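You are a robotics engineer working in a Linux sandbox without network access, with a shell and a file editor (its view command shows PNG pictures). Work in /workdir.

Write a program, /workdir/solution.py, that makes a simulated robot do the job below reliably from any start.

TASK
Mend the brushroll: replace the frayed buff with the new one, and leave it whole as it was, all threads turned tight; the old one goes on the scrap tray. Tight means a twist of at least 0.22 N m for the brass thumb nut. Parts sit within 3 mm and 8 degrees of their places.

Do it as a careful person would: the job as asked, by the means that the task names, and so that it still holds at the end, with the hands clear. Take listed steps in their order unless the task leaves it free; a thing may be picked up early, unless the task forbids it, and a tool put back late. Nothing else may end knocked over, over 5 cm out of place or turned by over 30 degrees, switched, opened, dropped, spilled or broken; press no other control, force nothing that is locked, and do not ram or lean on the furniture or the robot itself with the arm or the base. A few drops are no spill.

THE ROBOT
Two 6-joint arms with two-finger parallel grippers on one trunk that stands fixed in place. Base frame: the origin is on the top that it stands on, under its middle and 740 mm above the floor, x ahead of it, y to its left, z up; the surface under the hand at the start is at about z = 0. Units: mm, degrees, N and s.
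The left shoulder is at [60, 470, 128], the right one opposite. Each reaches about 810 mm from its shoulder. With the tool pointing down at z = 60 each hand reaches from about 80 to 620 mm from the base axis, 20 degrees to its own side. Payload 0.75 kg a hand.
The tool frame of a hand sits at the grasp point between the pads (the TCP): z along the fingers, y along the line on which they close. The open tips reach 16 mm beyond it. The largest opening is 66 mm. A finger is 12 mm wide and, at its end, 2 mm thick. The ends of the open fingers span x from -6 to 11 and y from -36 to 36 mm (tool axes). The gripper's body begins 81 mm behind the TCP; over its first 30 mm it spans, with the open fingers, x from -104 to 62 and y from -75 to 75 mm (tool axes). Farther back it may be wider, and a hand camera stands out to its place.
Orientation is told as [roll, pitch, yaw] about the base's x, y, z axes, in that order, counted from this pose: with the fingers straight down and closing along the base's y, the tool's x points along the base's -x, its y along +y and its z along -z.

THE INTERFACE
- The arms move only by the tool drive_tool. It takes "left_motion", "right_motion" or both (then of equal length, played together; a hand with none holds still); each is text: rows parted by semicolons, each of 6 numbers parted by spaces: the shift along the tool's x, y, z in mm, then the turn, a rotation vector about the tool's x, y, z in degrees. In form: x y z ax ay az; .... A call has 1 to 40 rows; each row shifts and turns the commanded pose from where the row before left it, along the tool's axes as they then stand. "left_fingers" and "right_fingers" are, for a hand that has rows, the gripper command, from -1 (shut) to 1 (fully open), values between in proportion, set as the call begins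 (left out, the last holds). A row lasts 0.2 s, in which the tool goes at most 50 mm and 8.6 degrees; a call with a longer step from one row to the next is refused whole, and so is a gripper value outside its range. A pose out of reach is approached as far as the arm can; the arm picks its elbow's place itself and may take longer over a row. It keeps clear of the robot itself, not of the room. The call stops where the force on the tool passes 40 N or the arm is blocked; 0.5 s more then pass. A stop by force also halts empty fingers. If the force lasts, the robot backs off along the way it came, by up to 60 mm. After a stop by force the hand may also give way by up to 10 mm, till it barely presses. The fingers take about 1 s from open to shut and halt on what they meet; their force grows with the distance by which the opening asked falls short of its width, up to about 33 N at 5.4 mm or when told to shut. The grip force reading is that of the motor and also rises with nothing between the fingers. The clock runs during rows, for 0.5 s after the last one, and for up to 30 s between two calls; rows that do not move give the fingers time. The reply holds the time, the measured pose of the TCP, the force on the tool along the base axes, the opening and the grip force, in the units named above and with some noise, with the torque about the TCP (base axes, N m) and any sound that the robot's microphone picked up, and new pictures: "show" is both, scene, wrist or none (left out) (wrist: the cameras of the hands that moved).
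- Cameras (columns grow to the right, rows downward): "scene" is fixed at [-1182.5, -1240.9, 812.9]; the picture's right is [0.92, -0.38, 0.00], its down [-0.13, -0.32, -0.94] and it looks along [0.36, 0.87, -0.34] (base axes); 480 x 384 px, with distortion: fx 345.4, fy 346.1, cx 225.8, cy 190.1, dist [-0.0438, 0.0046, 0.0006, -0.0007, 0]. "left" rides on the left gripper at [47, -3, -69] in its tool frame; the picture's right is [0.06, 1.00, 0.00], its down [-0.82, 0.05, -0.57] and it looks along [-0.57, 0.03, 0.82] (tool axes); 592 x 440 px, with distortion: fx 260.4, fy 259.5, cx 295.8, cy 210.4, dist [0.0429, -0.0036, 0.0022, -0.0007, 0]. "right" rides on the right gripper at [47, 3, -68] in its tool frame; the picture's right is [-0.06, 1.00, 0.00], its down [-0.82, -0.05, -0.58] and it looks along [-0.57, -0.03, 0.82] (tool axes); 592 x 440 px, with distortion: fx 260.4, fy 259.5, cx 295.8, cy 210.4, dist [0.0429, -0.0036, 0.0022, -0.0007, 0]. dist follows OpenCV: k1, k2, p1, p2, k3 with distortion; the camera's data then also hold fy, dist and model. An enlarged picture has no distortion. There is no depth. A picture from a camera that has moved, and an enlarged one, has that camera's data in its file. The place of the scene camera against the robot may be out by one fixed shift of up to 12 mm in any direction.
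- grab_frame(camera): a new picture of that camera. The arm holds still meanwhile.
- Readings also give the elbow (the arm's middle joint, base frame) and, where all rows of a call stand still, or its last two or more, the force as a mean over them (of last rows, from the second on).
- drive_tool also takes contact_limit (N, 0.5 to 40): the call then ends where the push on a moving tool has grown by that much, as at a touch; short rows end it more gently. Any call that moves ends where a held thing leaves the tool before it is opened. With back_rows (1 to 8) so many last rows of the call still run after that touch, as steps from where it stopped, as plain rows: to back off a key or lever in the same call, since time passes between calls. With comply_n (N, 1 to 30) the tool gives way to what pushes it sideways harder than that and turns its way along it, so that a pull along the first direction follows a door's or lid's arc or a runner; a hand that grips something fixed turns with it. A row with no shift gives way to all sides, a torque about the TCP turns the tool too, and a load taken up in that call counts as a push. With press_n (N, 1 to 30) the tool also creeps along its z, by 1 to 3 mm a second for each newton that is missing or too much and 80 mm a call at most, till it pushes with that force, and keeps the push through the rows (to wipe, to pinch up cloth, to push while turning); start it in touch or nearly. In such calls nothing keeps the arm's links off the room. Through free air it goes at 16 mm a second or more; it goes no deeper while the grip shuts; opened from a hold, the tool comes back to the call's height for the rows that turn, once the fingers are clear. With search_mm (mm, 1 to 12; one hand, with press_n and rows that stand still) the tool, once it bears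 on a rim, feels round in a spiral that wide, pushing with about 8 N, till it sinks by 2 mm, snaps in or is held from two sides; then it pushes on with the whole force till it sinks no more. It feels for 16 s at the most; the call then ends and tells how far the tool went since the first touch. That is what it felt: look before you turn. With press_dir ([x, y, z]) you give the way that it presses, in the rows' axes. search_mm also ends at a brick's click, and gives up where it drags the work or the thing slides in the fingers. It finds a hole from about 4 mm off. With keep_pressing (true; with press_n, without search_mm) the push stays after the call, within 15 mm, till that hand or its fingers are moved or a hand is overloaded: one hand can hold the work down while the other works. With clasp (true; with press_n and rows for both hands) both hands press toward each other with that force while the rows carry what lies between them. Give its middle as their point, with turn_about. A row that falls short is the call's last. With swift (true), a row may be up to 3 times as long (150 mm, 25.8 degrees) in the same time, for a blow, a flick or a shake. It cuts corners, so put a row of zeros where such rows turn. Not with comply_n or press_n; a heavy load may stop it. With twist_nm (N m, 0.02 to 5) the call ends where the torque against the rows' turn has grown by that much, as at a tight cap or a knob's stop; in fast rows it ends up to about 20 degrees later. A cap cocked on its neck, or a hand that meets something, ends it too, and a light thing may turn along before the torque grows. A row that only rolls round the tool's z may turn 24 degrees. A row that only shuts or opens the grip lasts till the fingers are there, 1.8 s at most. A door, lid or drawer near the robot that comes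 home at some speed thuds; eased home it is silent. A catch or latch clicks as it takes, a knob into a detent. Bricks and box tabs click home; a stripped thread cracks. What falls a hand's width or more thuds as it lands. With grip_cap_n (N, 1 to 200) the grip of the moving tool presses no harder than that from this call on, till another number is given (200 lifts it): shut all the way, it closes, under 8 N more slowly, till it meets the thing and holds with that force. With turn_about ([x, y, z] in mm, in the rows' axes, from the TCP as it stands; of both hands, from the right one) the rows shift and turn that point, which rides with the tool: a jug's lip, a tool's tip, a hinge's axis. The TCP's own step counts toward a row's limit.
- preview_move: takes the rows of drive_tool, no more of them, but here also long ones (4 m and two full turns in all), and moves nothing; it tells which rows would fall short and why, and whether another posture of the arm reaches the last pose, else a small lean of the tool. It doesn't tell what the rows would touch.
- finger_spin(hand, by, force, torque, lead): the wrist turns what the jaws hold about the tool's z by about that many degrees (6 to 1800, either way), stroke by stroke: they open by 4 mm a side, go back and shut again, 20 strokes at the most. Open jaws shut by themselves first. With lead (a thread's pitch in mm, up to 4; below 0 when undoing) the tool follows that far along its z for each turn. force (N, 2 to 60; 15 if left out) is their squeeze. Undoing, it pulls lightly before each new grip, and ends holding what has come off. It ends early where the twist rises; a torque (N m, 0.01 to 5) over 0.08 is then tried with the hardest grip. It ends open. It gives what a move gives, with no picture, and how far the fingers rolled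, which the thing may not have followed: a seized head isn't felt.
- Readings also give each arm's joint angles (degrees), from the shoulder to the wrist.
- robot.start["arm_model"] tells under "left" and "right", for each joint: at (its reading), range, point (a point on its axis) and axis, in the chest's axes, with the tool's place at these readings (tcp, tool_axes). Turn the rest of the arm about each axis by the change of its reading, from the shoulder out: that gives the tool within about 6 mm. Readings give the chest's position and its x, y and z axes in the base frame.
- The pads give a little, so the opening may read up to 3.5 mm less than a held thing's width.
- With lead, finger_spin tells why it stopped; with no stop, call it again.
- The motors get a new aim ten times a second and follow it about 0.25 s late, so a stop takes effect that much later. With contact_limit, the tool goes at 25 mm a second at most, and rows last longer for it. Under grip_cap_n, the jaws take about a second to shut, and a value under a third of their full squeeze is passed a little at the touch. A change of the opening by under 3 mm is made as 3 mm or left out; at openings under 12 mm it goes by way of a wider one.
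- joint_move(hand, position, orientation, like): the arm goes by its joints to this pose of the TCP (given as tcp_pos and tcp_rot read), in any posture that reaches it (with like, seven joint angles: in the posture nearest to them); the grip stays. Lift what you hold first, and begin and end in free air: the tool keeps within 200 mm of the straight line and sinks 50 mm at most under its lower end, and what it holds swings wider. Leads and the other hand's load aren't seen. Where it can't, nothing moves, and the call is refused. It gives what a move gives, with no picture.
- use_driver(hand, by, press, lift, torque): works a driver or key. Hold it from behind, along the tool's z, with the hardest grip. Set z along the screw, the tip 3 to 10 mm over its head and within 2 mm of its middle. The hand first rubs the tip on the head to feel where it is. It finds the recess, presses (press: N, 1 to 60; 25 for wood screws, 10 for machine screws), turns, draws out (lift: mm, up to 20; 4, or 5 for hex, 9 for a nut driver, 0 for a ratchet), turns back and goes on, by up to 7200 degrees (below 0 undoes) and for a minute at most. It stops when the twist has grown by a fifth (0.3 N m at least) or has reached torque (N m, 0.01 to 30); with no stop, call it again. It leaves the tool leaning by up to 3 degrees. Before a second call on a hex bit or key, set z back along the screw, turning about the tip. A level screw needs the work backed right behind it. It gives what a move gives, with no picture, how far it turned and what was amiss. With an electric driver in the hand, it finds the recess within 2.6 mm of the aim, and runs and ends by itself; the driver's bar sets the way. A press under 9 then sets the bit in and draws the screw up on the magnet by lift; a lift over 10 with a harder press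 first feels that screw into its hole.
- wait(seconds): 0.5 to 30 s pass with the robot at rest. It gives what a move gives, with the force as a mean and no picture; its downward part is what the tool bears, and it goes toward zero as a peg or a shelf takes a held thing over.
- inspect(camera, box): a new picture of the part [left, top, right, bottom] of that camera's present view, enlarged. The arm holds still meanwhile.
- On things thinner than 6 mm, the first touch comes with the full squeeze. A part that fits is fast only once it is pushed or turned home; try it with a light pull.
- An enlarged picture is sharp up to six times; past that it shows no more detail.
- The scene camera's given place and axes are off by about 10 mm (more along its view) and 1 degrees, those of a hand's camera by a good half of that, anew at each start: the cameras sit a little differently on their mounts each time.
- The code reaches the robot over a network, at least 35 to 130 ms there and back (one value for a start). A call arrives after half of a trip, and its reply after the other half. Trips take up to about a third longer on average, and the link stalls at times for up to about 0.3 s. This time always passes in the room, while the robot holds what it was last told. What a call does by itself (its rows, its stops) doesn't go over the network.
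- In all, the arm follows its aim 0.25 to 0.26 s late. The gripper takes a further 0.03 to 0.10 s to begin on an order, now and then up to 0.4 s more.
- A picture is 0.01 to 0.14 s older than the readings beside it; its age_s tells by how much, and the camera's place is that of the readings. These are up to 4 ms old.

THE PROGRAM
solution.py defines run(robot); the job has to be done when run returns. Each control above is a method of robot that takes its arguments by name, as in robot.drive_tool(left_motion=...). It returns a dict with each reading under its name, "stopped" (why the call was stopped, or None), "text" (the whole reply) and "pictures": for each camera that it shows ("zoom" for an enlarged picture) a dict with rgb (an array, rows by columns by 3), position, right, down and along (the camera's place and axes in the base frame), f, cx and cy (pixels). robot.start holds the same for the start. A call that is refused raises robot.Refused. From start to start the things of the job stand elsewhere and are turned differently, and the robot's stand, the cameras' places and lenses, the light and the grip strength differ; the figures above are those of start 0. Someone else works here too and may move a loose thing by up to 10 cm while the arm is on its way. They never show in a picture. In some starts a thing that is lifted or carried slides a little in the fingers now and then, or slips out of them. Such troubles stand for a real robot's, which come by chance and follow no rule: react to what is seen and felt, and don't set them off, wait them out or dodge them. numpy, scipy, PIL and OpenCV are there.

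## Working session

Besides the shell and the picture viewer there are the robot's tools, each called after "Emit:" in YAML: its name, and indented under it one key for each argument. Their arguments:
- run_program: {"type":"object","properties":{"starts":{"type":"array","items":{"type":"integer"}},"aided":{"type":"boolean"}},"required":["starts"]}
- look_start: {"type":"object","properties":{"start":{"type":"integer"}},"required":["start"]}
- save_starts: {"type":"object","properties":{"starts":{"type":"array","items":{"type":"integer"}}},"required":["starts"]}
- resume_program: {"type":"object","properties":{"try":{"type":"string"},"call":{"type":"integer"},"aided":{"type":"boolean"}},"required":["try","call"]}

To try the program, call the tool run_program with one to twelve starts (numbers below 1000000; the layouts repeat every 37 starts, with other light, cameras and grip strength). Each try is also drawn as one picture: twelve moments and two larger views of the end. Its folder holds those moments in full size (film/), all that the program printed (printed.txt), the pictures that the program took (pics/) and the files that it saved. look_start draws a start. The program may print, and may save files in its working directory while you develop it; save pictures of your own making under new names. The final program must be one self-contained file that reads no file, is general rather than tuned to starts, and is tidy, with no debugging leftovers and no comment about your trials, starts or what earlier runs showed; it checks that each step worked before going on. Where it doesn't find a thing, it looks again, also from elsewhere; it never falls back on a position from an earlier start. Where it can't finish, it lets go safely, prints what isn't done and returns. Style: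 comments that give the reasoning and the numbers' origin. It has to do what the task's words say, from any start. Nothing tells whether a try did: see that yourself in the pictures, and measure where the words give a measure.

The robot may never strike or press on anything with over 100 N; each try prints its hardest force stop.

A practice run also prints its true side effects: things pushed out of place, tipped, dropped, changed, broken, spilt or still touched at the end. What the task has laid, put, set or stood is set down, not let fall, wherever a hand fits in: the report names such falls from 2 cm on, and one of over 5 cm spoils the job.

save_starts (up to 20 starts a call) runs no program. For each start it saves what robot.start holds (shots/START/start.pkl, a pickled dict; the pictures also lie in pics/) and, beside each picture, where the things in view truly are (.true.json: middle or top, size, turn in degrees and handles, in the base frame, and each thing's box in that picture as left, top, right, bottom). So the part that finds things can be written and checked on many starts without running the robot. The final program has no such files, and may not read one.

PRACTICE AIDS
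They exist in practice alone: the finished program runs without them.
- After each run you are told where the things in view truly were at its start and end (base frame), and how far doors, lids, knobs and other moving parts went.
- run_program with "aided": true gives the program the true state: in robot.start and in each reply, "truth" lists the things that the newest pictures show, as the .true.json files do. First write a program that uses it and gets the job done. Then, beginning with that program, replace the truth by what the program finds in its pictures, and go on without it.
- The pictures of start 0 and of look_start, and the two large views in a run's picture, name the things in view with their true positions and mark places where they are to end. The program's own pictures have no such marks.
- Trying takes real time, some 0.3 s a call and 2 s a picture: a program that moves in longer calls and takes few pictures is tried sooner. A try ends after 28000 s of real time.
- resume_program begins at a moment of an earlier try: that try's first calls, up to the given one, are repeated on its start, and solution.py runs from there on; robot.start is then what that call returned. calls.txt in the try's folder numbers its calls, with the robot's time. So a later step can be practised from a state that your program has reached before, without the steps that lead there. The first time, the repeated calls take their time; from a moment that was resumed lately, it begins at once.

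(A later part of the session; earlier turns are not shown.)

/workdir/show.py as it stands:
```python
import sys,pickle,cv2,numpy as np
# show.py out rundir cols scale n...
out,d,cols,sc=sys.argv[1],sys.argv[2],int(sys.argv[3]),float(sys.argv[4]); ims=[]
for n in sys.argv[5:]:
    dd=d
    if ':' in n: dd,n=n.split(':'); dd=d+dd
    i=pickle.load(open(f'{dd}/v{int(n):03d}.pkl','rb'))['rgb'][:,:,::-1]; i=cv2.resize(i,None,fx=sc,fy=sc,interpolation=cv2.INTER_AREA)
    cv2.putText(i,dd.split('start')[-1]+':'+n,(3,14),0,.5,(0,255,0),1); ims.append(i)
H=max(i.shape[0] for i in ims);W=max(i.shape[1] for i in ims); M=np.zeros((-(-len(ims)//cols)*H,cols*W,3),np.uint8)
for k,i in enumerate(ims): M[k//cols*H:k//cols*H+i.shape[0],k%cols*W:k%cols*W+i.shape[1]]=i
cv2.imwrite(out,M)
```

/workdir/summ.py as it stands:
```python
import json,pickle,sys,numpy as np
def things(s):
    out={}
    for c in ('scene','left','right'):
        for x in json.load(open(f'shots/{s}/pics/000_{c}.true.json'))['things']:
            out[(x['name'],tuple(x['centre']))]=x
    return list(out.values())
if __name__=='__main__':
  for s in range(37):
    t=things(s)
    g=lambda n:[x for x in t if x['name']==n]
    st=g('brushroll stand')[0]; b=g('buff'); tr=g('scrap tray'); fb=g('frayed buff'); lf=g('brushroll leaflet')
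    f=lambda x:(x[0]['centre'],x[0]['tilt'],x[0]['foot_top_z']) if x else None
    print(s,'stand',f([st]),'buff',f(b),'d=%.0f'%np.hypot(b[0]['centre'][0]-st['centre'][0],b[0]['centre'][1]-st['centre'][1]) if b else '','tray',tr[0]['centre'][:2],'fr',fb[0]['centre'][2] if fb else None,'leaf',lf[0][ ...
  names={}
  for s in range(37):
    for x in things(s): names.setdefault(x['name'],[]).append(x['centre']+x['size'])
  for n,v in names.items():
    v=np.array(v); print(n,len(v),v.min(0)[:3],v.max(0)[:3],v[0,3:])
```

```bash
cd /workdir && python summ.py 2>&1 | head -60; nproc; ls shots | wc -l
```

```text
0 stand ([241.0, 79.0, 65.0], 0, [0.0, 130.0]) buff ([254.0, 142.0, 11.0], 1, [1.0, 20.0]) d=64 tray [300.0, -162.0] fr 76.0 leaf [511.0, 105.0]
1 stand ([234.0, -7.0, 65.0], 0, [0.0, 130.0]) buff ([295.0, 172.0, 9.0], 0, [0.0, 18.0]) d=189 tray [278.0, -200.0] fr 76.0 leaf [553.0, 175.0]
2 stand ([341.0, 73.0, 66.0], 1, [0.0, 131.0]) buff ([285.0, 77.0, 11.0], 6, [-1.0, 24.0]) d=56 tray [320.0, -180.0] fr 77.0 leaf [570.0, 125.0]
3 stand ([171.0, -43.0, 65.0], 0, [0.0, 130.0]) buff ([218.0, 105.0, 9.0], 0, [0.0, 18.0]) d=155 tray [207.0, -242.0] fr 76.0 leaf None
4 stand ([193.0, -90.0, 65.0], 0, [0.0, 130.0]) buff ([159.0, 35.0, 9.0], 0, [0.0, 18.0]) d=130 tray [367.0, -98.0] fr 76.0 leaf None
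5 stand ([155.0, 127.0, 65.0], 0, [0.0, 130.0]) buff ([248.0, 161.0, 9.0], 0, [0.0, 18.0]) d=99 tray [230.0, -74.0] fr None leaf [541.0, 206.0]
6 stand ([296.0, 63.0, 65.0], 0, [0.0, 130.0]) buff ([382.0, 188.0, 9.0], 0, [0.0, 18.0]) d=152 tray [220.0, -285.0] fr 76.0 leaf [532.0, 173.0]
7 stand ([298.0, -69.0, 65.0], 0, [0.0, 130.0]) buff ([360.0, 33.0, 9.0], 0, [0.0, 18.0]) d=119 tray [76.0, -182.0] fr 76.0 leaf [539.0, 49.0]
8 stand ([261.0, 62.0, 65.0], 0, [0.0, 130.0]) buff ([170.0, 107.0, 9.0], 0, [0.0, 18.0]) d=102 tray [242.0, -286.0] fr 76.0 leaf [522.0, 124.0]
9 stand ([215.0, 5.0, 66.0], 1, [0.0, 132.0]) buff ([221.0, 84.0, 11.0], 5, [-1.0, 23.0]) d=79 tray [314.0, -220.0] fr 77.0 leaf [508.0, 136.0]
10 stand ([213.0, 170.0, 65.0], 0, [0.0, 130.0]) buff ([350.0, 143.0, 9.0], 0, [0.0, 18.0]) d=140 tray [202.0, -94.0] fr None leaf [523.0, 107.0]
11 stand ([249.0, 141.0, 66.0], 1, [0.0, 133.0]) buff None  tray [188.0, -167.0] fr None leaf [533.0, 101.0]
12 stand ([220.0, 49.0, 65.0], 0, [0.0, 130.0]) buff ([152.0, 276.0, 27.0], 90, [-3.0, 57.0]) d=237 tray [222.0, -227.0] fr 76.0 leaf [516.0, 67.0]
13 stand ([184.0, -38.0, 65.0], 0, [0.0, 130.0]) buff ([192.0, 118.0, 9.0], 0, [0.0, 18.0]) d=156 tray [356.0, 113.0] fr 76.0 leaf [563.0, 123.0]
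14 stand ([199.0, -19.0, 65.0], 0, [0.0, 130.0]) buff ([330.0, 357.0, 43.0], 88, [5.0, 80.0]) d=398 tray [345.0, -274.0] fr 76.0 leaf [526.0, 30.0]
15 stand ([266.0, 76.0, 65.0], 0, [0.0, 130.0]) buff ([282.0, 196.0, 9.0], 0, [0.0, 18.0]) d=121 tray [211.0, -130.0] fr 76.0 leaf [505.0, 137.0]
16 stand ([210.0, -32.0, 65.0], 0, [0.0, 130.0]) buff ([221.0, 132.0, 9.0], 0, [0.0, 18.0]) d=164 tray [346.0, -268.0] fr 76.0 leaf [505.0, 76.0]
17 stand ([165.0, -13.0, 65.0], 0, [0.0, 130.0]) buff ([254.0, 62.0, 9.0], 0, [0.0, 18.0]) d=116 tray [256.0, -266.0] fr 76.0 leaf [541.0, 96.0]
18 stand ([312.0, -8.0, 65.0], 0, [0.0, 130.0]) buff ([232.0, 113.0, 9.0], 0, [0.0, 18.0]) d=145 tray [220.0, -248.0] fr 76.0 leaf [505.0, 70.0]
19 stand ([246.0, 60.0, 65.0], 0, [0.0, 130.0]) buff ([341.0, 218.0, 9.0], 0, [0.0, 18.0]) d=184 tray [185.0, -244.0] fr 76.0 leaf [545.0, 180.0]
20 stand ([194.0, -34.0, 65.0], 0, [0.0, 130.0]) buff ([202.0, 27.0, 10.0], 1, [1.0, 20.0]) d=62 tray [303.0, -287.0] fr 76.0 leaf [549.0, 108.0]
21 stand ([285.0, -109.0, 65.0], 0, [0.0, 130.0]) buff ([311.0, 24.0, 9.0], 0, [0.0, 18.0]) d=136 tray [276.0, -346.0] fr 76.0 leaf None
22 stand ([251.0, 100.0, 67.0], 2, [-1.0, 134.0]) buff None  tray [240.0, -256.0] fr 78.0 leaf [506.0, 110.0]
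23 stand ([244.0, 73.0, 67.0], 1, [0.0, 133.0]) buff ([238.0, 149.0, 11.0], 5, [-1.0, 23.0]) d=76 tray [242.0, -175.0] fr 78.0 leaf [532.0, 124.0]
24 stand ([268.0, 149.0, 65.0], 0, [0.0, 130.0]) buff ([267.0, 219.0, 11.0], 3, [0.0, 21.0]) d=70 tray [357.0, -235.0] fr 76.0 leaf [533.0, 169.0]
25 stand ([188.0, -37.0, 65.0], 0, [0.0, 130.0]) buff ([226.0, 80.0, 9.0], 0, [0.0, 18.0]) d=123 tray [86.0, -196.0] fr 76.0 leaf [542.0, 24.0]
26 stand ([321.0, 9.0, 66.0], 1, [0.0, 131.0]) buff None  tray [216.0, -197.0] fr 77.0 leaf [554.0, 185.0]
27 stand ([316.0, 57.0, 65.0], 0, [0.0, 130.0]) buff ([357.0, 116.0, 11.0], 1, [1.0, 20.0]) d=72 tray [274.0, -142.0] fr 76.0 leaf [576.0, 101.0]
28 stand ([236.0, -24.0, 65.0], 0, [0.0, 130.0]) buff ([194.0, 81.0, 9.0], 0, [0.0, 18.0]) d=113 tray [147.0, -217.0] fr 76.0 leaf [505.0, 89.0]
29 stand ([270.0, -20.0, 65.0], 0, [0.0, 130.0]) buff ([343.0, 752.0, 27.0], 90, [-10.0, 64.0]) d=775 tray [229.0, -213.0] fr 76.0 leaf [527.0, 181.0]
30 stand ([226.0, 92.0, 67.0], 2, [-1.0, 135.0]) buff ([236.0, 54.0, 12.0], 7, [-1.0, 25.0]) d=39 tray [142.0, -122.0] fr 79.0 leaf [513.0, 48.0]
31 stand ([209.0, 78.0, 66.0], 1, [-1.0, 134.0]) buff None  tray [303.0, -195.0] fr 78.0 leaf [528.0, 95.0]
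32 stand ([186.0, 164.0, 67.0], 2, [-1.0, 135.0]) buff None  tray [206.0, -116.0] fr 78.0 leaf [488.0, 133.0]
33 stand ([257.0, -94.0, 65.0], 0, [0.0, 130.0]) buff ([183.0, 65.0, 9.0], 0, [0.0, 18.0]) d=175 tray [231.0, -299.0] fr 76.0 leaf None
34 stand ([247.0, -23.0, 65.0], 0, [0.0, 130.0]) buff ([253.0, 97.0, 9.0], 0, [0.0, 18.0]) d=120 tray [281.0, -246.0] fr 76.0 leaf [530.0, 190.0]
35 stand ([188.0, -56.0, 74.0], 8, [-5.0, 153.0]) buff ([228.0, 22.0, 10.0], 3, [0.0, 21.0]) d=88 tray [392.0, -379.0] fr None leaf None
36 stand ([231.0, -37.0, 65.0], 0, [0.0, 130.0]) buff ([385.0, 73.0, 9.0], 0, [0.0, 18.0]) d=189 tray [240.0, -269.0] fr 76.0 leaf [567.0, 92.0]
Traceback (most recent call last):
  File "/workdir/summ.py", line 17, in <module>
    for x in things(s): names.setdefault(x['name'],[]).append(x['centre']+x['size'])
                                                                          ~^^^^^^^^
KeyError: 'size'
2
37
```

```bash
cd /workdir && ./lg 024_start6 | head -150
```

```text
calib 0.20274934511096934 [5533, 6637] [ 1.46 0.36 -0.4 -3.99 -1.87 -1.49 -3.11 2.33 5.46 0.21 0.22 0.03] [ 0.77 0.31 -0.49 -2.23 -1.31 0.02 -3.84 -3.
stand [300. 64. 0.] tray [ 226. -288. 0.]
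 SEE sight v017 thumb nut [302.2 64.2 135.0] n [ 0.01 -0.02 1. ] share 0.91 score 0.85 side -38.7
 settled 1 [0.22 0.2 0.27]
gripped thumb nut c47 t=90 l [301.7 64.7 136.0] [-0.0 0.4 -59.4] F [-2.1 1.0 -0.3] Tz -0.08 w 32.3 22.1 
 SEE sight v018 thumb nut [302.7 65.2 142.4] n [ 0.01 -0.01 1. ] share 0.94 score 0.76 side 22.0
 settled 0 [ 0.49 -0.41 -1.27]
gripped thumb nut c93 t=210 l [302.6 65.1 145.1] [0.1 -0.1 -59.4] F [2.8 -3.4 3.9] Tz -0.02 w 32.3 22.1 
 SEE hand v019 thumb nut [-0.1 0.1 3.6] n [ 0. -0. -1.] share 0.98 score 0.75 side -3.4
set down thumb nut c106 t=225 l [270.3 225.7 23.3] [-0.1 -0.6 -59.5] F [-0.4 -0.3 6.7] Tz -0.06 w 32.3 22.6 
 SEE sight v020 flange [303.2 65.3 114.9] n [-0. -0.01 1. ] share 0.97 score 0.93 side 20.5
 settled 0 [0.5 0.18 0.64]
gripped flange c119 t=242 l [302.5 65.1 120.2] [0.2 -0.0 -59.1] F [-1.6 0.9 2.9] Tz 0.04 w 40.7 19.5 
 SEE hand v021 flange [0.0 0.3 5.2] n [ 0. 0. -1.] share 0.97 score 0.89 side 10.5
set down flange c133 t=258 l [175.6 168.0 17.6] [0.4 -0.2 -59.5] F [1.4 1.6 8.9] Tz -0.12 w 40.7 19.5 
 SEE sight v022 tan ring [302.8 65.0 104.2] n [ 0. -0.01 1. ] share 0.92 score 0.66 side 21.0
 settled 0 [-0.01 -0.07 0.02]
gripped tan ring c149 t=278 l [303.1 65.3 107.3] [0.1 -0.2 -59.2] F [0.0 0.5 2.1] Tz 0.0 w 53.0 13.3 
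 SEE hand v023 tan ring [0.1 0.1 3.8] n [-0. 0. -1.] share 0.97 score 0.68 side 10.1
set down tan ring c166 t=297 l [169.4 -32.0 22.0] [0.5 -0.5 -78.0] F [0.7 0.5 7.1] Tz -0.05 w 53.0 12.8 
 SEE sight v024 frayed buff [303.0 64.8 85.5] n [ 0. -0.01 1. ] share 0.91 score 0.81 side 21.3
 settled 0 [0.29 0.46 0.92]
gripped frayed buff c179 t=313 l [302.5 64.9 86.9] [0.1 0.2 -59.1] F [-0.4 0.2 2.1] Tz 0.02 w 51.9 2.3 
 SEE hand v025 frayed buff [-0.4 0.2 1.9] n [-0. -0. -1.] share 0.96 score 0.79 side 9.7
set down frayed buff c200 t=336 l [165.0 52.6 19.2] [-0.2 -0.4 -75.7] F [0.4 0.1 4.7] Tz -0.01 w 52.1 2.0 
 SEE sight v026 frayed buff [163.9 50.8 19.0] n [-0. -0.02 1. ] share 0.97 score 0.76 side 3.5
 settled 1 [-0.27 -0.48 0.5 ]
 SEE again v027 frayed buff [163.9 51.0 18.2] n [-0.01 -0.01 1. ] share 0.99 score 0.72 side 3.5
gripped frayed buff c217 t=363 r [164.0 51.0 20.2] [-0.1 -0.1 78.7] F [-0.9 2.7 4.7] Tz -0.02 w 51.7 2.2 
 TEXT c218 stopped in row 2 (right hand): the held thing left the tool; the commanded pose is now the measured one
STOPPED c218 t=365 r [165.0 51.2 28.8] [-0.3 0.1 78.8] F [0.9 0.4 -2.5] Tz 0.02 w 51.7 1.9 stopped in row 2 (right hand): the held thing left the tool
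MISHAP the hand felt its load go
 SEE hand v028 frayed buff [0.1 0.4 1.9] n [ 0. -0. -1.] share 0.97 score 0.70 side -15.4
 SEE hand v029 frayed buff [0.4 0.5 1.6] n [ 0.01 -0. -1. ] share 0.95 score 0.73 side -14.3
set down frayed buff c226 t=376 r [227.0 -287.9 21.1] [0.1 0.3 47.7] F [-0.6 -1.5 7.3] Tz -0.06 w 51.7 1.7 
 SEE sight v030 new buff [389.4 187.5 19.0] n [-0. -0.01 1. ] share 0.96 score 0.96 side 1.0
 settled 1 [ 0.16 -0.39 1.8 ]
 SEE again v031 new buff [389.7 188.0 18.5] n [-0. -0. 1.] share 1.00 score 0.93 side 0.8
gripped new buff c244 t=403 l [390.1 188.0 22.3] [0.2 0.1 -120.5] F [0.5 -0.2 2.0] Tz -0.01 w 52.1 1.9 
 SEE tip v032 spindle's tip [302.9 64.8 130.0] n [0. 0. 1.] share 1.00 score 0.97 side 20.8
 SEE hand v033 new buff [-0.2 0.1 3.8] n [-0.01 -0.01 -1. ] share 0.99 score 0.88 side -31.6
 settled 2 [-0.59 0.09 -1.71]
put on new buff short 1.3 c271 t=436 l [303.0 65.5 90.1] [-0.0 -0.5 -101.1] F [-0.3 0.9 4.3] Tz -0.04 w 52.1 2.4 
 SEE sight v034 new buff [303.1 65.0 85.5] n [ 0. -0.01 1. ] share 0.90 score 0.91 side 21.8
 SEE sight v035 tan ring [169.0 -32.4 18.9] n [ 0. -0.01 1. ] share 0.99 score 0.77 side 1.3
 settled 0 [0.33 0.63 0.26]
 SEE again v036 tan ring [169.5 -32.3 18.3] n [ 0. -0. 1.] share 1.00 score 0.68 side 2.0
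gripped tan ring c287 t=457 l [170.1 -32.7 21.9] [0.3 -0.2 -77.7] F [-0.3 0.7 3.1] Tz -0.01 w 52.8 15.9 
 SEE tip v037 spindle's tip [302.7 65.0 130.0] n [ 0. -0. 1.] share 1.00 score 0.97 side 21.3
 SEE hand v038 tan ring [1.0 0.2 3.7] n [-0. 0. -1.] share 0.99 score 0.69 side 10.5
 settled 1 [0.19 0.65 0.2 ]
put on tan ring short 0.4 c308 t=481 l [303.5 63.8 107.2] [0.2 -0.1 -58.4] F [-0.2 -0.1 5.2] Tz -0.01 w 52.8 15.9 
 SEE sight v039 tan ring [303.2 64.8 103.8] n [-0. -0. 1.] share 0.90 score 0.62 side 21.3
 SEE sight v040 flange [175.6 167.9 12.5] n [ 0. -0.01 1. ] share 1.00 score 0.99 side 20.0
 settled 0 [ 0.93 -0.07 0.64]
 SEE again v041 flange [175.7 168.1 12.6] n [ 0. -0. 1.] share 1.00 score 0.97 side 20.8
gripped flange c327 t=503 l [175.6 168.2 17.9] [0.0 -0.1 -59.2] F [0.4 -0.9 5.9] Tz -0.03 w 40.7 19.4 
 SEE tip v042 spindle's tip [302.8 64.9 130.0] n [ 0. -0. 1.] share 1.00 score 0.97 side 20.8
 SEE hand v043 flange [-0.2 0.1 5.7] n [-0. -0.01 -1. ] share 0.97 score 0.86 side 10.6
 settled 1 [ 0.7 0.36 -0.04]
put on flange short 0.3 c345 t=524 l [303.0 64.8 121.1] [-0.3 -0.1 -59.0] F [-0.4 -0.2 3.6] Tz -0.08 w 40.7 18.7 
 SEE sight v044 flange [303.0 64.9 115.2] n [ 0. -0. 1.] share 0.99 score 0.93 side 20.5
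 SEE sight v045 thumb nut [270.4 225.0 20.6] n [0.01 0. 1. ] share 1.00 score 0.95 side -40.5
 settled 1 [-0.04 0.33 0.03]
 SEE again v046 thumb nut [270.7 225.4 20.1] n [-0. -0. 1.] share 0.99 score 0.91 side 19.8
gripped thumb nut c363 t=547 l [269.4 226.2 22.4] [0.1 0.5 -59.3] F [-0.4 -0.2 1.6] Tz -0.07 w 32.3 22.1 
 SEE tip v047 spindle's tip [302.8 65.0 130.0] n [ 0. -0. 1.] share 1.00 score 0.96 side 20.5
 SEE hand v048 thumb nut [-1.2 0.3 2.9] n [ 0.01 -0. -1. ] share 0.99 score 0.79 side 9.1
 settled 2 [ 0.43 -0.16 -0.03]
nut on, short 4.0 c380 t=568 l [301.8 65.8 145.9] [-0.3 0.2 -59.2] F [-0.2 0.1 7.3] Tz 0.01 w 32.3 21.9 
run down c388 t=590 l [302.8 64.9 135.7] [0.6 0.4 150.0] F [1.3 -1.5 -0.5] Tz 0.12 w 32.6 9.7 
run down c392 t=607 l [302.3 65.1 135.4] [0.6 0.3 149.9] F [0.8 -1.4 0.5] Tz 0.06 w 32.6 9.5 
run down c396 t=624 l [302.3 65.1 135.5] [0.5 0.3 149.7] F [-0.2 0.1 -0.2] Tz 0.11 w 32.6 9.5 
run down c400 t=642 l [302.1 65.1 135.4] [0.5 0.2 149.4] F [0.0 -0.9 0.5] Tz 0.11 w 32.6 9.5 
run down c404 t=660 l [301.9 65.4 135.2] [0.4 0.1 149.4] F [1.2 -1.2 0.3] Tz 0.09 w 32.6 9.5 
run down c408 t=677 l [302.0 65.1 135.4] [0.4 0.3 149.5] F [0.3 -1.4 -0.2] Tz 0.09 w 32.6 9.6 
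STOPPED c412 t=693 l [303.0 66.1 135.5] [0.3 -0.3 -125.5] F [-0.5 0.8 -1.1] Tz -0.13 w 33.0 10.4 stopped in row 23 (left hand): the torque grew by the
run down c412 t=693 l [303.0 66.1 135.5] [0.3 -0.3 -125.5] F [-0.5 0.8 -1.1] Tz -0.13 w 33.0 10.4 stopped in row 23 (left hand): the torque grew by th
burst c414 t=695 l [303.1 66.1 135.4] [0.3 -0.3 -129.6] F [0.3 -0.1 0.6] Tz 0.4 w 32.1 32.2 
burst c417 t=698 l [303.1 65.8 135.6] [0.4 -0.3 -135.7] F [1.1 -1.4 -0.5] Tz 0.49 w 32.3 32.9 
twists [np.float64(0.4), np.float64(0.49)]
 SEE sight v049 thumb nut [302.4 65.2 134.8] n [ 0.01 -0.01 1. ] share 0.87 score 0.83 side 41.0
```

```bash
cd /workdir && for s in 1 3; do echo == $s; ./lg 024_start$s 'glide\|stroke' | tail -32 | head -22; done; ./rl 031_start2 | head -30; ./rl 031_start39 | head -30
```

```text
== 1
 TEXT c223 stopped in row 1 (left hand): the held thing left the tool; the commanded pose is now the measured one
STOPPED c223 t=335 l [298.2 169.3 21.3] [0.1 -0.0 -51.8] F [0.8 -0.2 0.7] Tz 0.03 w 51.3 1.8 stopped in row 1 (left hand): the held thing left the too
MISHAP the hand felt its load go
 SEE hand v028 new buff [-1.4 0.3 4.4] n [ 0.04 -0.02 -1. ] share 0.93 score 0.81 side 16.0
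 TRUE buff [292.0, 179.0, 9.0] -74.0 0
 SEE hand v029 new buff [-2.7 -4.1 -1.9] n [-0.02 -0.05 -1. ] share 0.12 score 0.10 side 41.8
MISHAP the new buff sits badly in the hand
 SEE hand v030 new buff [-7.0 -5.4 -7.4] n [ 0.03 -0.1 -0.99] share 0.12 score 0.14 side 40.3
Traceback (most recent call last):
 File "solution.py", line 962, in move
 self.in_hand(arm, part)
 ~~~~~~~~~~~~^^^^^^^^^^^
 File "solution.py", line 795, in in_hand
 raise Mishap(f"the {part.name} sits badly in the hand")
<run_path>.Mishap: the new buff sits badly in the hand

During handling of the above exception, another exception occurred:

Traceback (most recent call last):
 File "solution.py", line 1045, in g
 try: f(robot)
 ~^^^^^^^
== 3
 TRUE tan bristle ring [317.0, -13.0, 15.0] -85.0 0
 TRUE tan bristle ring [318.0, -12.0, 26.0] -85.0 0
 TRUE tan bristle ring [319.0, -11.0, 29.0] -85.0 0
 TRUE tan bristle ring [321.0, -4.0, 9.0] -58.0 0
 TEXT c300 heard: thud
 TEXT c300 stopped in row 7 (right hand): the held thing left the tool; the commanded pose is now the measured one
STOPPED c300 t=443 r [282.6 -1.0 171.0] [0.2 -0.6 64.5] F [-0.4 0.2 -0.7] Tz -0.01 w 32.7 0.1 stopped in row 7 (right hand): the held thing left the t
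MISHAP the hand felt its load go
Traceback (most recent call last):
 File "solution.py", line 962, in move
 self.in_hand(arm, part)
 ~~~~~~~~~~~~^^^^^^^^^^^
 File "solution.py", line 784, in in_hand
 raise Mishap(f"the {part.name} is not in the hand")
<run_path>.Mishap: the tan ring is not in the hand

During handling of the above exception, another exception occurred:

Traceback (most recent call last):
 File "solution.py", line 1045, in g
 try: f(robot)
 ~^^^^^^^
/workdir/runs/031_start2
===== [18 38] [-1.    0.07  0.  ]
== n 2
 tipped 3 [347 73 71] -39 5 [ 6. -1.] [286 76 21] -62 10 61.1 [-10.6 8.2 -4.4] [9.7 -2.3 6.1] 02:39:42
 air 29 [347 72 70] -38 5 [ 5. -1.] [283 74 21] -65 6 64 [-9.6 7.3 -5.6] [9.4 -3 5.6] 02:41:38
 air 55 [347 72 70] -38 5 [ 5. -1.] [282 74 21] -66 6 65 [-9.9 6.8 -5.7] [9.4 -3.3 5.4] 02:43:07
 air 80 [347 71 70] -38 4 [5. 0.] [280 73 20] -68 5 67 [-10.3 6.1 -6.7] [9.5 -3.4 5.2] 02:44:51
 air 106 [348 71 69] -38 4 [4. 0.] [277 73 20] -70 5 71 [-9.5 5.9 -6.7] [9.7 -3.5 5] 02:46:42
 air 132 [348 71 69] -38 4 [4. 0.] [275 74 20] -72 5 73.1 [-8.5 5.2 -6.5] [9.7 -3.6 4.8] 02:48:28
 air 157 [348 71 69] -38 4 [4. 0.] [273 74 19] -73 4 75.1 [-7.9 6.8 -7.4] [9.8 -3.7 4.6] 02:50:06
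 air 183 [348 71 69] -38 3 [4. 0.] [272 74 19] -75 4 76.1 [-8 5.6 -6.7] [9.7 -3.6 4.3] 02:51:43
 air 208 [348 71 68] -38 3 [3. 0.] [271 74 18] -76 3 77.1 [-8.3 6.1 -7.9] [9.7 -3.7 4.1] 02:53:24
 down 212 [345 72 65] -38 0 [0. 0.] [270 75 10] -76 0 75.1 [6.3 -7.9 3.8] [3.2 -2.4 -1] 02:53:39
 open 218 [345 72 65] -38 0 [0. 0.] [270 75 10] -76 0 75.1 [-1.1 0.5 -2.3] [2.5 0.4 68.8] 02:53:51
 under 236 [358 103 88] -38 25 [12. 22.] [275 90 51] -75 25 84 [2.9 -11.5 -4.4] [20.9 43.4 16.2] 02:54:26
/workdir/runs/031_start22
===== [18 38] [-0.89  0.45  0.  ]
== n 22
 tipped 4 [257 96 73] -93 7 [ 5. -4.] None None [-6.6 6.7 -8.6] [7.6 -6.4 3.8] 02:40:17
 air 29 [257 96 72] -94 7 [ 5. -4.] None None [-5.3 6.4 -9.2] [7.8 -6.4 3.7] 02:43:41
 air 55 [257 96 72] -94 7 [ 5. -4.] None None [-5.7 7.2 -10.1] [7.8 -6.4 3.5] 02:46:48
 air 81 [257 96 72] -94 6 [ 5. -4.] None None [-6.6 6 -10.5] [7.9 -6.4 3.4] 02:50:17
 air 107 [257 96 72] -94 6 [ 6. -4.] None None [-6.1 5.5 -8.8] [8.1 -6.4 3.5] 02:54:25
 air 133 [258 96 72] -94 6 [ 5. -4.] None None [-5.1 6.4 -10.1] [8.2 -6.4 3.4] 02:58:43
 air 158 [258 96 71] -94 6 [ 5. -3.] None None [-6.3 4.6 -10.3] [8.4 -6.5 3.3] 03:02:13
 air 184 [258 96 71] -94 6 [ 5. -3.] None None [-6.3 6.3 -9.9] [8.4 -6.4 3.1] 03:05:22
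 air 210 [258 96 71] -94 5 [ 5. -3.] None None [-6.3 5.3 -6.1] [8.6 -6.6 3] 03:08:29
 down 213 [255 99 67] -94 1 [ 1. -1.] None None [2.8 -6 1.4] [2.1 -1.7 -3.4] 03:08:56
 open 218 [255 99 67] -94 2 [ 1. -1.] None None [-0.1 -0.2 -1.1] [2.9 -0.7 68.8] 03:09:09
 under 239 [263 136 89] -93 27 [ 7. 27.] [235 145 24] -53 28 29.4 [1.2 -11.1 -7.6] [11.3 53.5 15.4] 03:09:57
/workdir/runs/031_start39
===== [18 38] [-1.    0.07  0.  ]
== n 39
 fwd 24 [350 62 65] -39 0 [0. 0.] [290 65 10] -66 1 60.1 [-23.6 14.9 7.3] [8.1 -13.4 -2.9] 02:42:33
 fwd 51 [345 67 65] -38 0 [0. 0.] [283 70 10] -67 1 62.1 [-19.7 10.5 8.2] [3.2 -7.4 -2.8] 02:44:45
 fwd 77 [343 67 65] -38 0 [0. 0.] [279 70 10] -68 1 64.1 [-20 10.6 8.9] [2.2 -7.6 -2.5] 02:46:43
 fwd 104 [343 68 65] -38 0 [0. 0.] [275 70 10] -71 1 68 [-22.3 12.4 9.3] [2.1 -6.2 -2.1] 02:48:33
 fwd 130 [348 66 65] -37 0 [0. 0.] [277 67 10] -72 1 71 [-22.3 13.2 7.3] [6.5 -8.3 -2.5] 02:50:49
 fwd 157 [348 67 65] -37 0 [0. 0.] [275 68 10] -73 0 73 [-21.4 12.7 8.8] [6.8 -7.3 -2.3] 02:52:57
 fwd 184 [348 67 65] -36 0 [0. 0.] [274 67 10] -73 0 74 [-21 11.6 8.9] [6.8 -8.1 -2.1] 02:55:02
 fwd 210 [350 67 65] -33 0 [0. 0.] [275 65 10] -72 0 75 [-22.4 12.2 6.3] [8.1 -7.6 -1.5] 02:57:27
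 open 222 [343 70 65] -34 0 [0. 0.] [267 68 10] -72 0 76 [-1.3 -0.7 -1.9] [-0.1 -2.2 102.5] 02:58:00
 under 242 [355 100 87] -33 24 [ 9. 23.] [272 81 50] -70 24 85.1 [2.8 -10.7 -5.4] [20.3 42 15.8] 02:58:42
```

```bash
cd /workdir && python show.py m1.png runs/024_start6 5 0.42 17 20 22 24 34 45 40 35 26 30 19 21 23 25 33
```

```text
(no output)
```

View /workdir/m1.png

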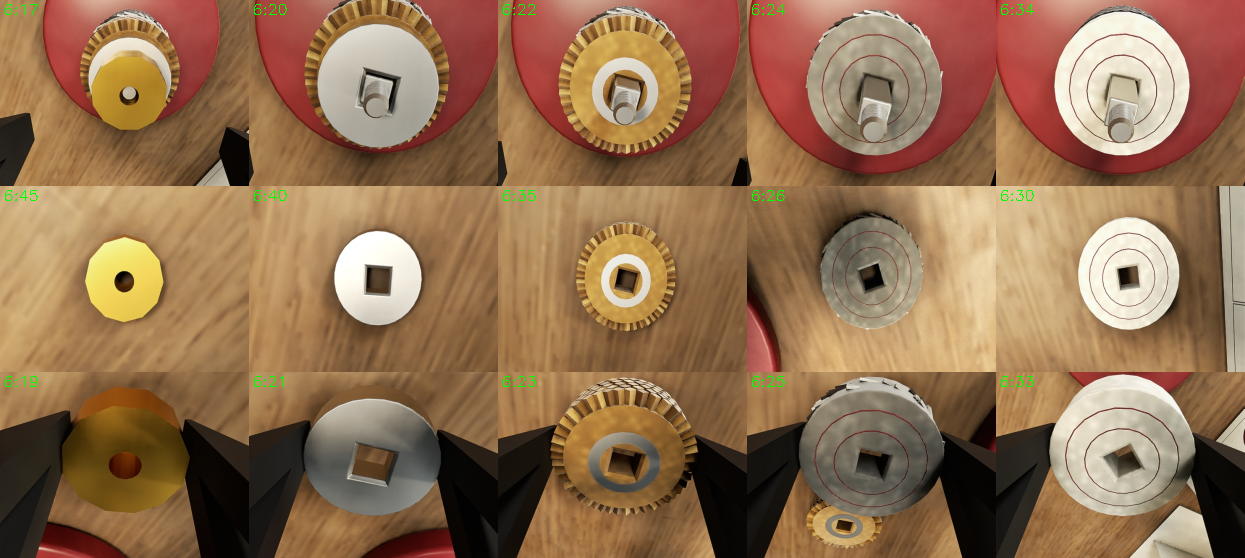

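```bash
cd /workdir && cat e18.py; echo ----; cat e19.py; ./rl 030 | cut -c1-130 | awk 'NR%2==1' | head -70
```

```text
def run(robot):
    robot,j,a,b,ax,d=begin(robot)
    yaw=j.best_yaw(a,at(ax,100),bearing(d)+np.array([90,270])); R=down(yaw); P=at(ax,152)
    def rep(tag): a.look(); log('REL',tag,a.reply['clock'],*rel(robot),v1(a.force),v1(a.pose()[0]),time.strftime('%T'))
    a.travel(at(ax,165),R); a.open(20); a.glide(P,R,5); 
    log('#####',COUNT)
    for f in (3,15,30,30,30,3,3):
        a.play([a.aim]*10,press_n=f); a.aim=a.q+a.lags.mean(0); rep('press %d'%f)
----
def run(robot):
    robot,j,a,b,ax,d=begin(robot)
    n=int(os.getcwd().split('start')[-1]); log('== n',n)
    yaw=j.best_yaw(a,at(ax,100),bearing(d)+np.array([90,270])); R=down(yaw)
    def rep(tag): a.look(); log('REL',tag,round(a.reply['clock']-t0),*rel(robot),v1(a.force),v1(a.pose()[0]-P),time.strftime('%T'))
    if n<37:
        P=at(ax,100); a.travel(at(ax,160),R); a.glide(P,R,15); a.shut(25); t0=a.reply['clock']
        piv=ax-72*d; T=rot(np.cross(d,UP)*10); a.go(piv+T@(P-piv),T@R,2.0); rep('tipped')
        for k in range(8):
            a.read(robot.wait(seconds=25)); rep('air')
        a.go(P,R,2); rep('down')
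    else:
        P=at(ax,68); a.travel(at(ax,160),R); a.glide(P,R,15); a.shut(25); t0=a.reply['clock']
        off=np.zeros(3); lean=np.zeros(3)
        def steer(p,rows):
            nonlocal off,lean
            js=a.line(p+off-5*UP,rot(lean)@R,1e3,a.aim)[-1]
            a.play([a.aim+(js-a.aim)*s for s in np.arange(1,rows+1)/rows])
            q,M=a.pose(); off=off+at(np.clip(0.6*(p-q),-8,8),0); off*=min(1,26/np.linalg.norm(off)); lean=np.clip(lean+0.6*rotvec(R@M.T),-6,6)
        while a.reply['clock']-t0<200 and a.pose()[0][2]<P[2]+4:
            for s in np.arange(-15,20.1,2.5): steer(P-d*s,5)
            rep('fwd')
            off=-off; lean=-lean; steer(P+d*15,6); off=-off*.7; lean=-lean*.7
        a.go(P,R,5)
    a.open(); a.glide(at(a.pose()[0],170),R,20); rep('open')
    f=j.sight(a,NUT,at(a.pose()[0],NUT.top+4),35); ax=at(f.centre,0); P=at(ax,100)
    w=unit(at(b.shoulder,0)-ax); b.travel(at(ax+230*w,70),down(bearing(-w),35)); R=down(j.best_yaw(a,P,bearing(w)+np.array([90,270])))
    a.travel(at(ax,160),R); a.glide(P,R,15); a.shut(25)
    piv=ax-72*w; T=rot(np.cross(w,UP)*33); a.go(piv+T@(P-piv),T@R,6.0); b.zoom(at(ax,40),100); rep('under'); a.go(P,R,6); a.open()
/workdir/runs/030_start22
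##### [18 43]
 press 15 94.7 [251 99 67] -93 2 [ 1. -1.] None None [-2.2 2.1 15.3] [247.3 95.7 151.2] 02:32:54
 press 30 100.3 [251 98 67] -92 2 [ 1. -1.] None None [-3.9 7.3 30.7] [247.5 95 151.4] 02:33:27
 press 3 106 [251 98 67] -92 2 [ 1. -1.] None None [-0.3 1 5.2] [247 96.3 151.1] 02:34:00
/workdir/runs/030_start23
##### [18 42]
 press 15 91.3 [242 72 67] -72 2 [ 1. -1.] [236 148 11] -81 4 76.2 [-1.4 -1.9 17.2] [247.4 65.8 152.5] 02:32:54
 press 30 96.6 [241 71 68] -70 3 [ 1. -2.] [234 147 10] -78 3 76.3 [-2.8 4.1 28.7] [246.1 64.7 153.3] 02:33:21
 press 3 101.8 [239 72 69] -70 4 [ 1. -4.] [234 147 10] -75 2 75.2 [-1.9 1.4 3.6] [245 67 154.1] 02:33:46
/workdir/runs/030_start30
##### [18 43]
 press 15 93.4 [225 92 68] -63 1 [0. 1.] [236 54 12] -91 7 39.6 [0 2.3 18.1] [220.3 93.7 151.7] 02:33:02
 press 30 98.8 [225 91 67] -63 2 [0. 2.] [236 53 12] -91 7 39.6 [-3 8 32.1] [220.3 93.8 151.4] 02:33:35
 press 3 104.2 [225 92 67] -63 2 [0. 2.] [236 53 12] -91 7 40.5 [-1.3 2.4 6.7] [219 96.7 151.8] 02:34:09
```

```bash
cd /workdir && python - <<'E'
from summ import *
names={}
for s in range(37):
    for x in things(s):
        if 'size' in x: names.setdefault(x['name'],[]).append(x['centre']+x['size']+x['foot_top_z'])
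np.set_printoptions(suppress=True,linewidth=200)
for n,v in names.items():
    v=np.array(v); print(n,len(v),'min',v.min(0)[:2],'max',v.max(0)[:2],'size',v[0,3:6],'top',v[:,7].max())
E
```

```text
brushroll stand 37 min [ 155. -109.] max [341. 170.] size [144. 144. 130.] top 153.0
black bristle ring 64 min [ 165. -109.] max [341. 165.] size [53. 53. 18.] top 71.0
buff 32 min [152.  22.] max [385. 752.] size [53. 53. 18.] top 80.0
tan bristle ring 34 min [ 165. -109.] max [342. 170.] size [53. 53. 18.] top 107.0
clamping flange 27 min [ 165. -109.] max [342. 149.] size [41. 41. 12.] top 118.0
brass thumb nut 27 min [ 165. -109.] max [342. 149.] size [34. 34. 19.] top 137.0
frayed buff 33 min [ 165. -109.] max [342. 163.] size [53. 53. 18.] top 89.0
scrap tray 37 min [  76. -379.] max [392. 113.] size [100. 100.  24.] top 24.0
forest cut-out 36 min [346. 316.] max [438. 453.] size [108.   6. 104.] top 110.0
brushroll leaflet 32 min [488.  24.] max [576. 206.] size [420. 193. 265.] top 265.0
fir cut-out 33 min [259. 343.] max [355. 477.] size [ 50.   6. 106.] top 112.0
moose cut-out 28 min [192. 309.] max [267. 426.] size [59.  6. 69.] top 75.0
flameless candle 17 min [351. 490.] max [455. 624.] size [38. 38. 46.] top 46.0
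gift box leaflet 33 min [ 492. -441.] max [ 614. -284.] size [420. 193. 265.] top 265.0
forest scene leaflet 16 min [503. 531.] max [612. 665.] size [420. 193. 265.] top 265.0
shortbread 22 min [ 294. -580.] max [ 429. -450.] size [58. 36. 20.] top 20.0
slotted scene base 14 min [220. 511.] max [330. 644.] size [190. 140.  30.] top 30.0
toffee 1 min [713.  74.] max [713.  74.] size [43. 43. 19.] top 19.0
```

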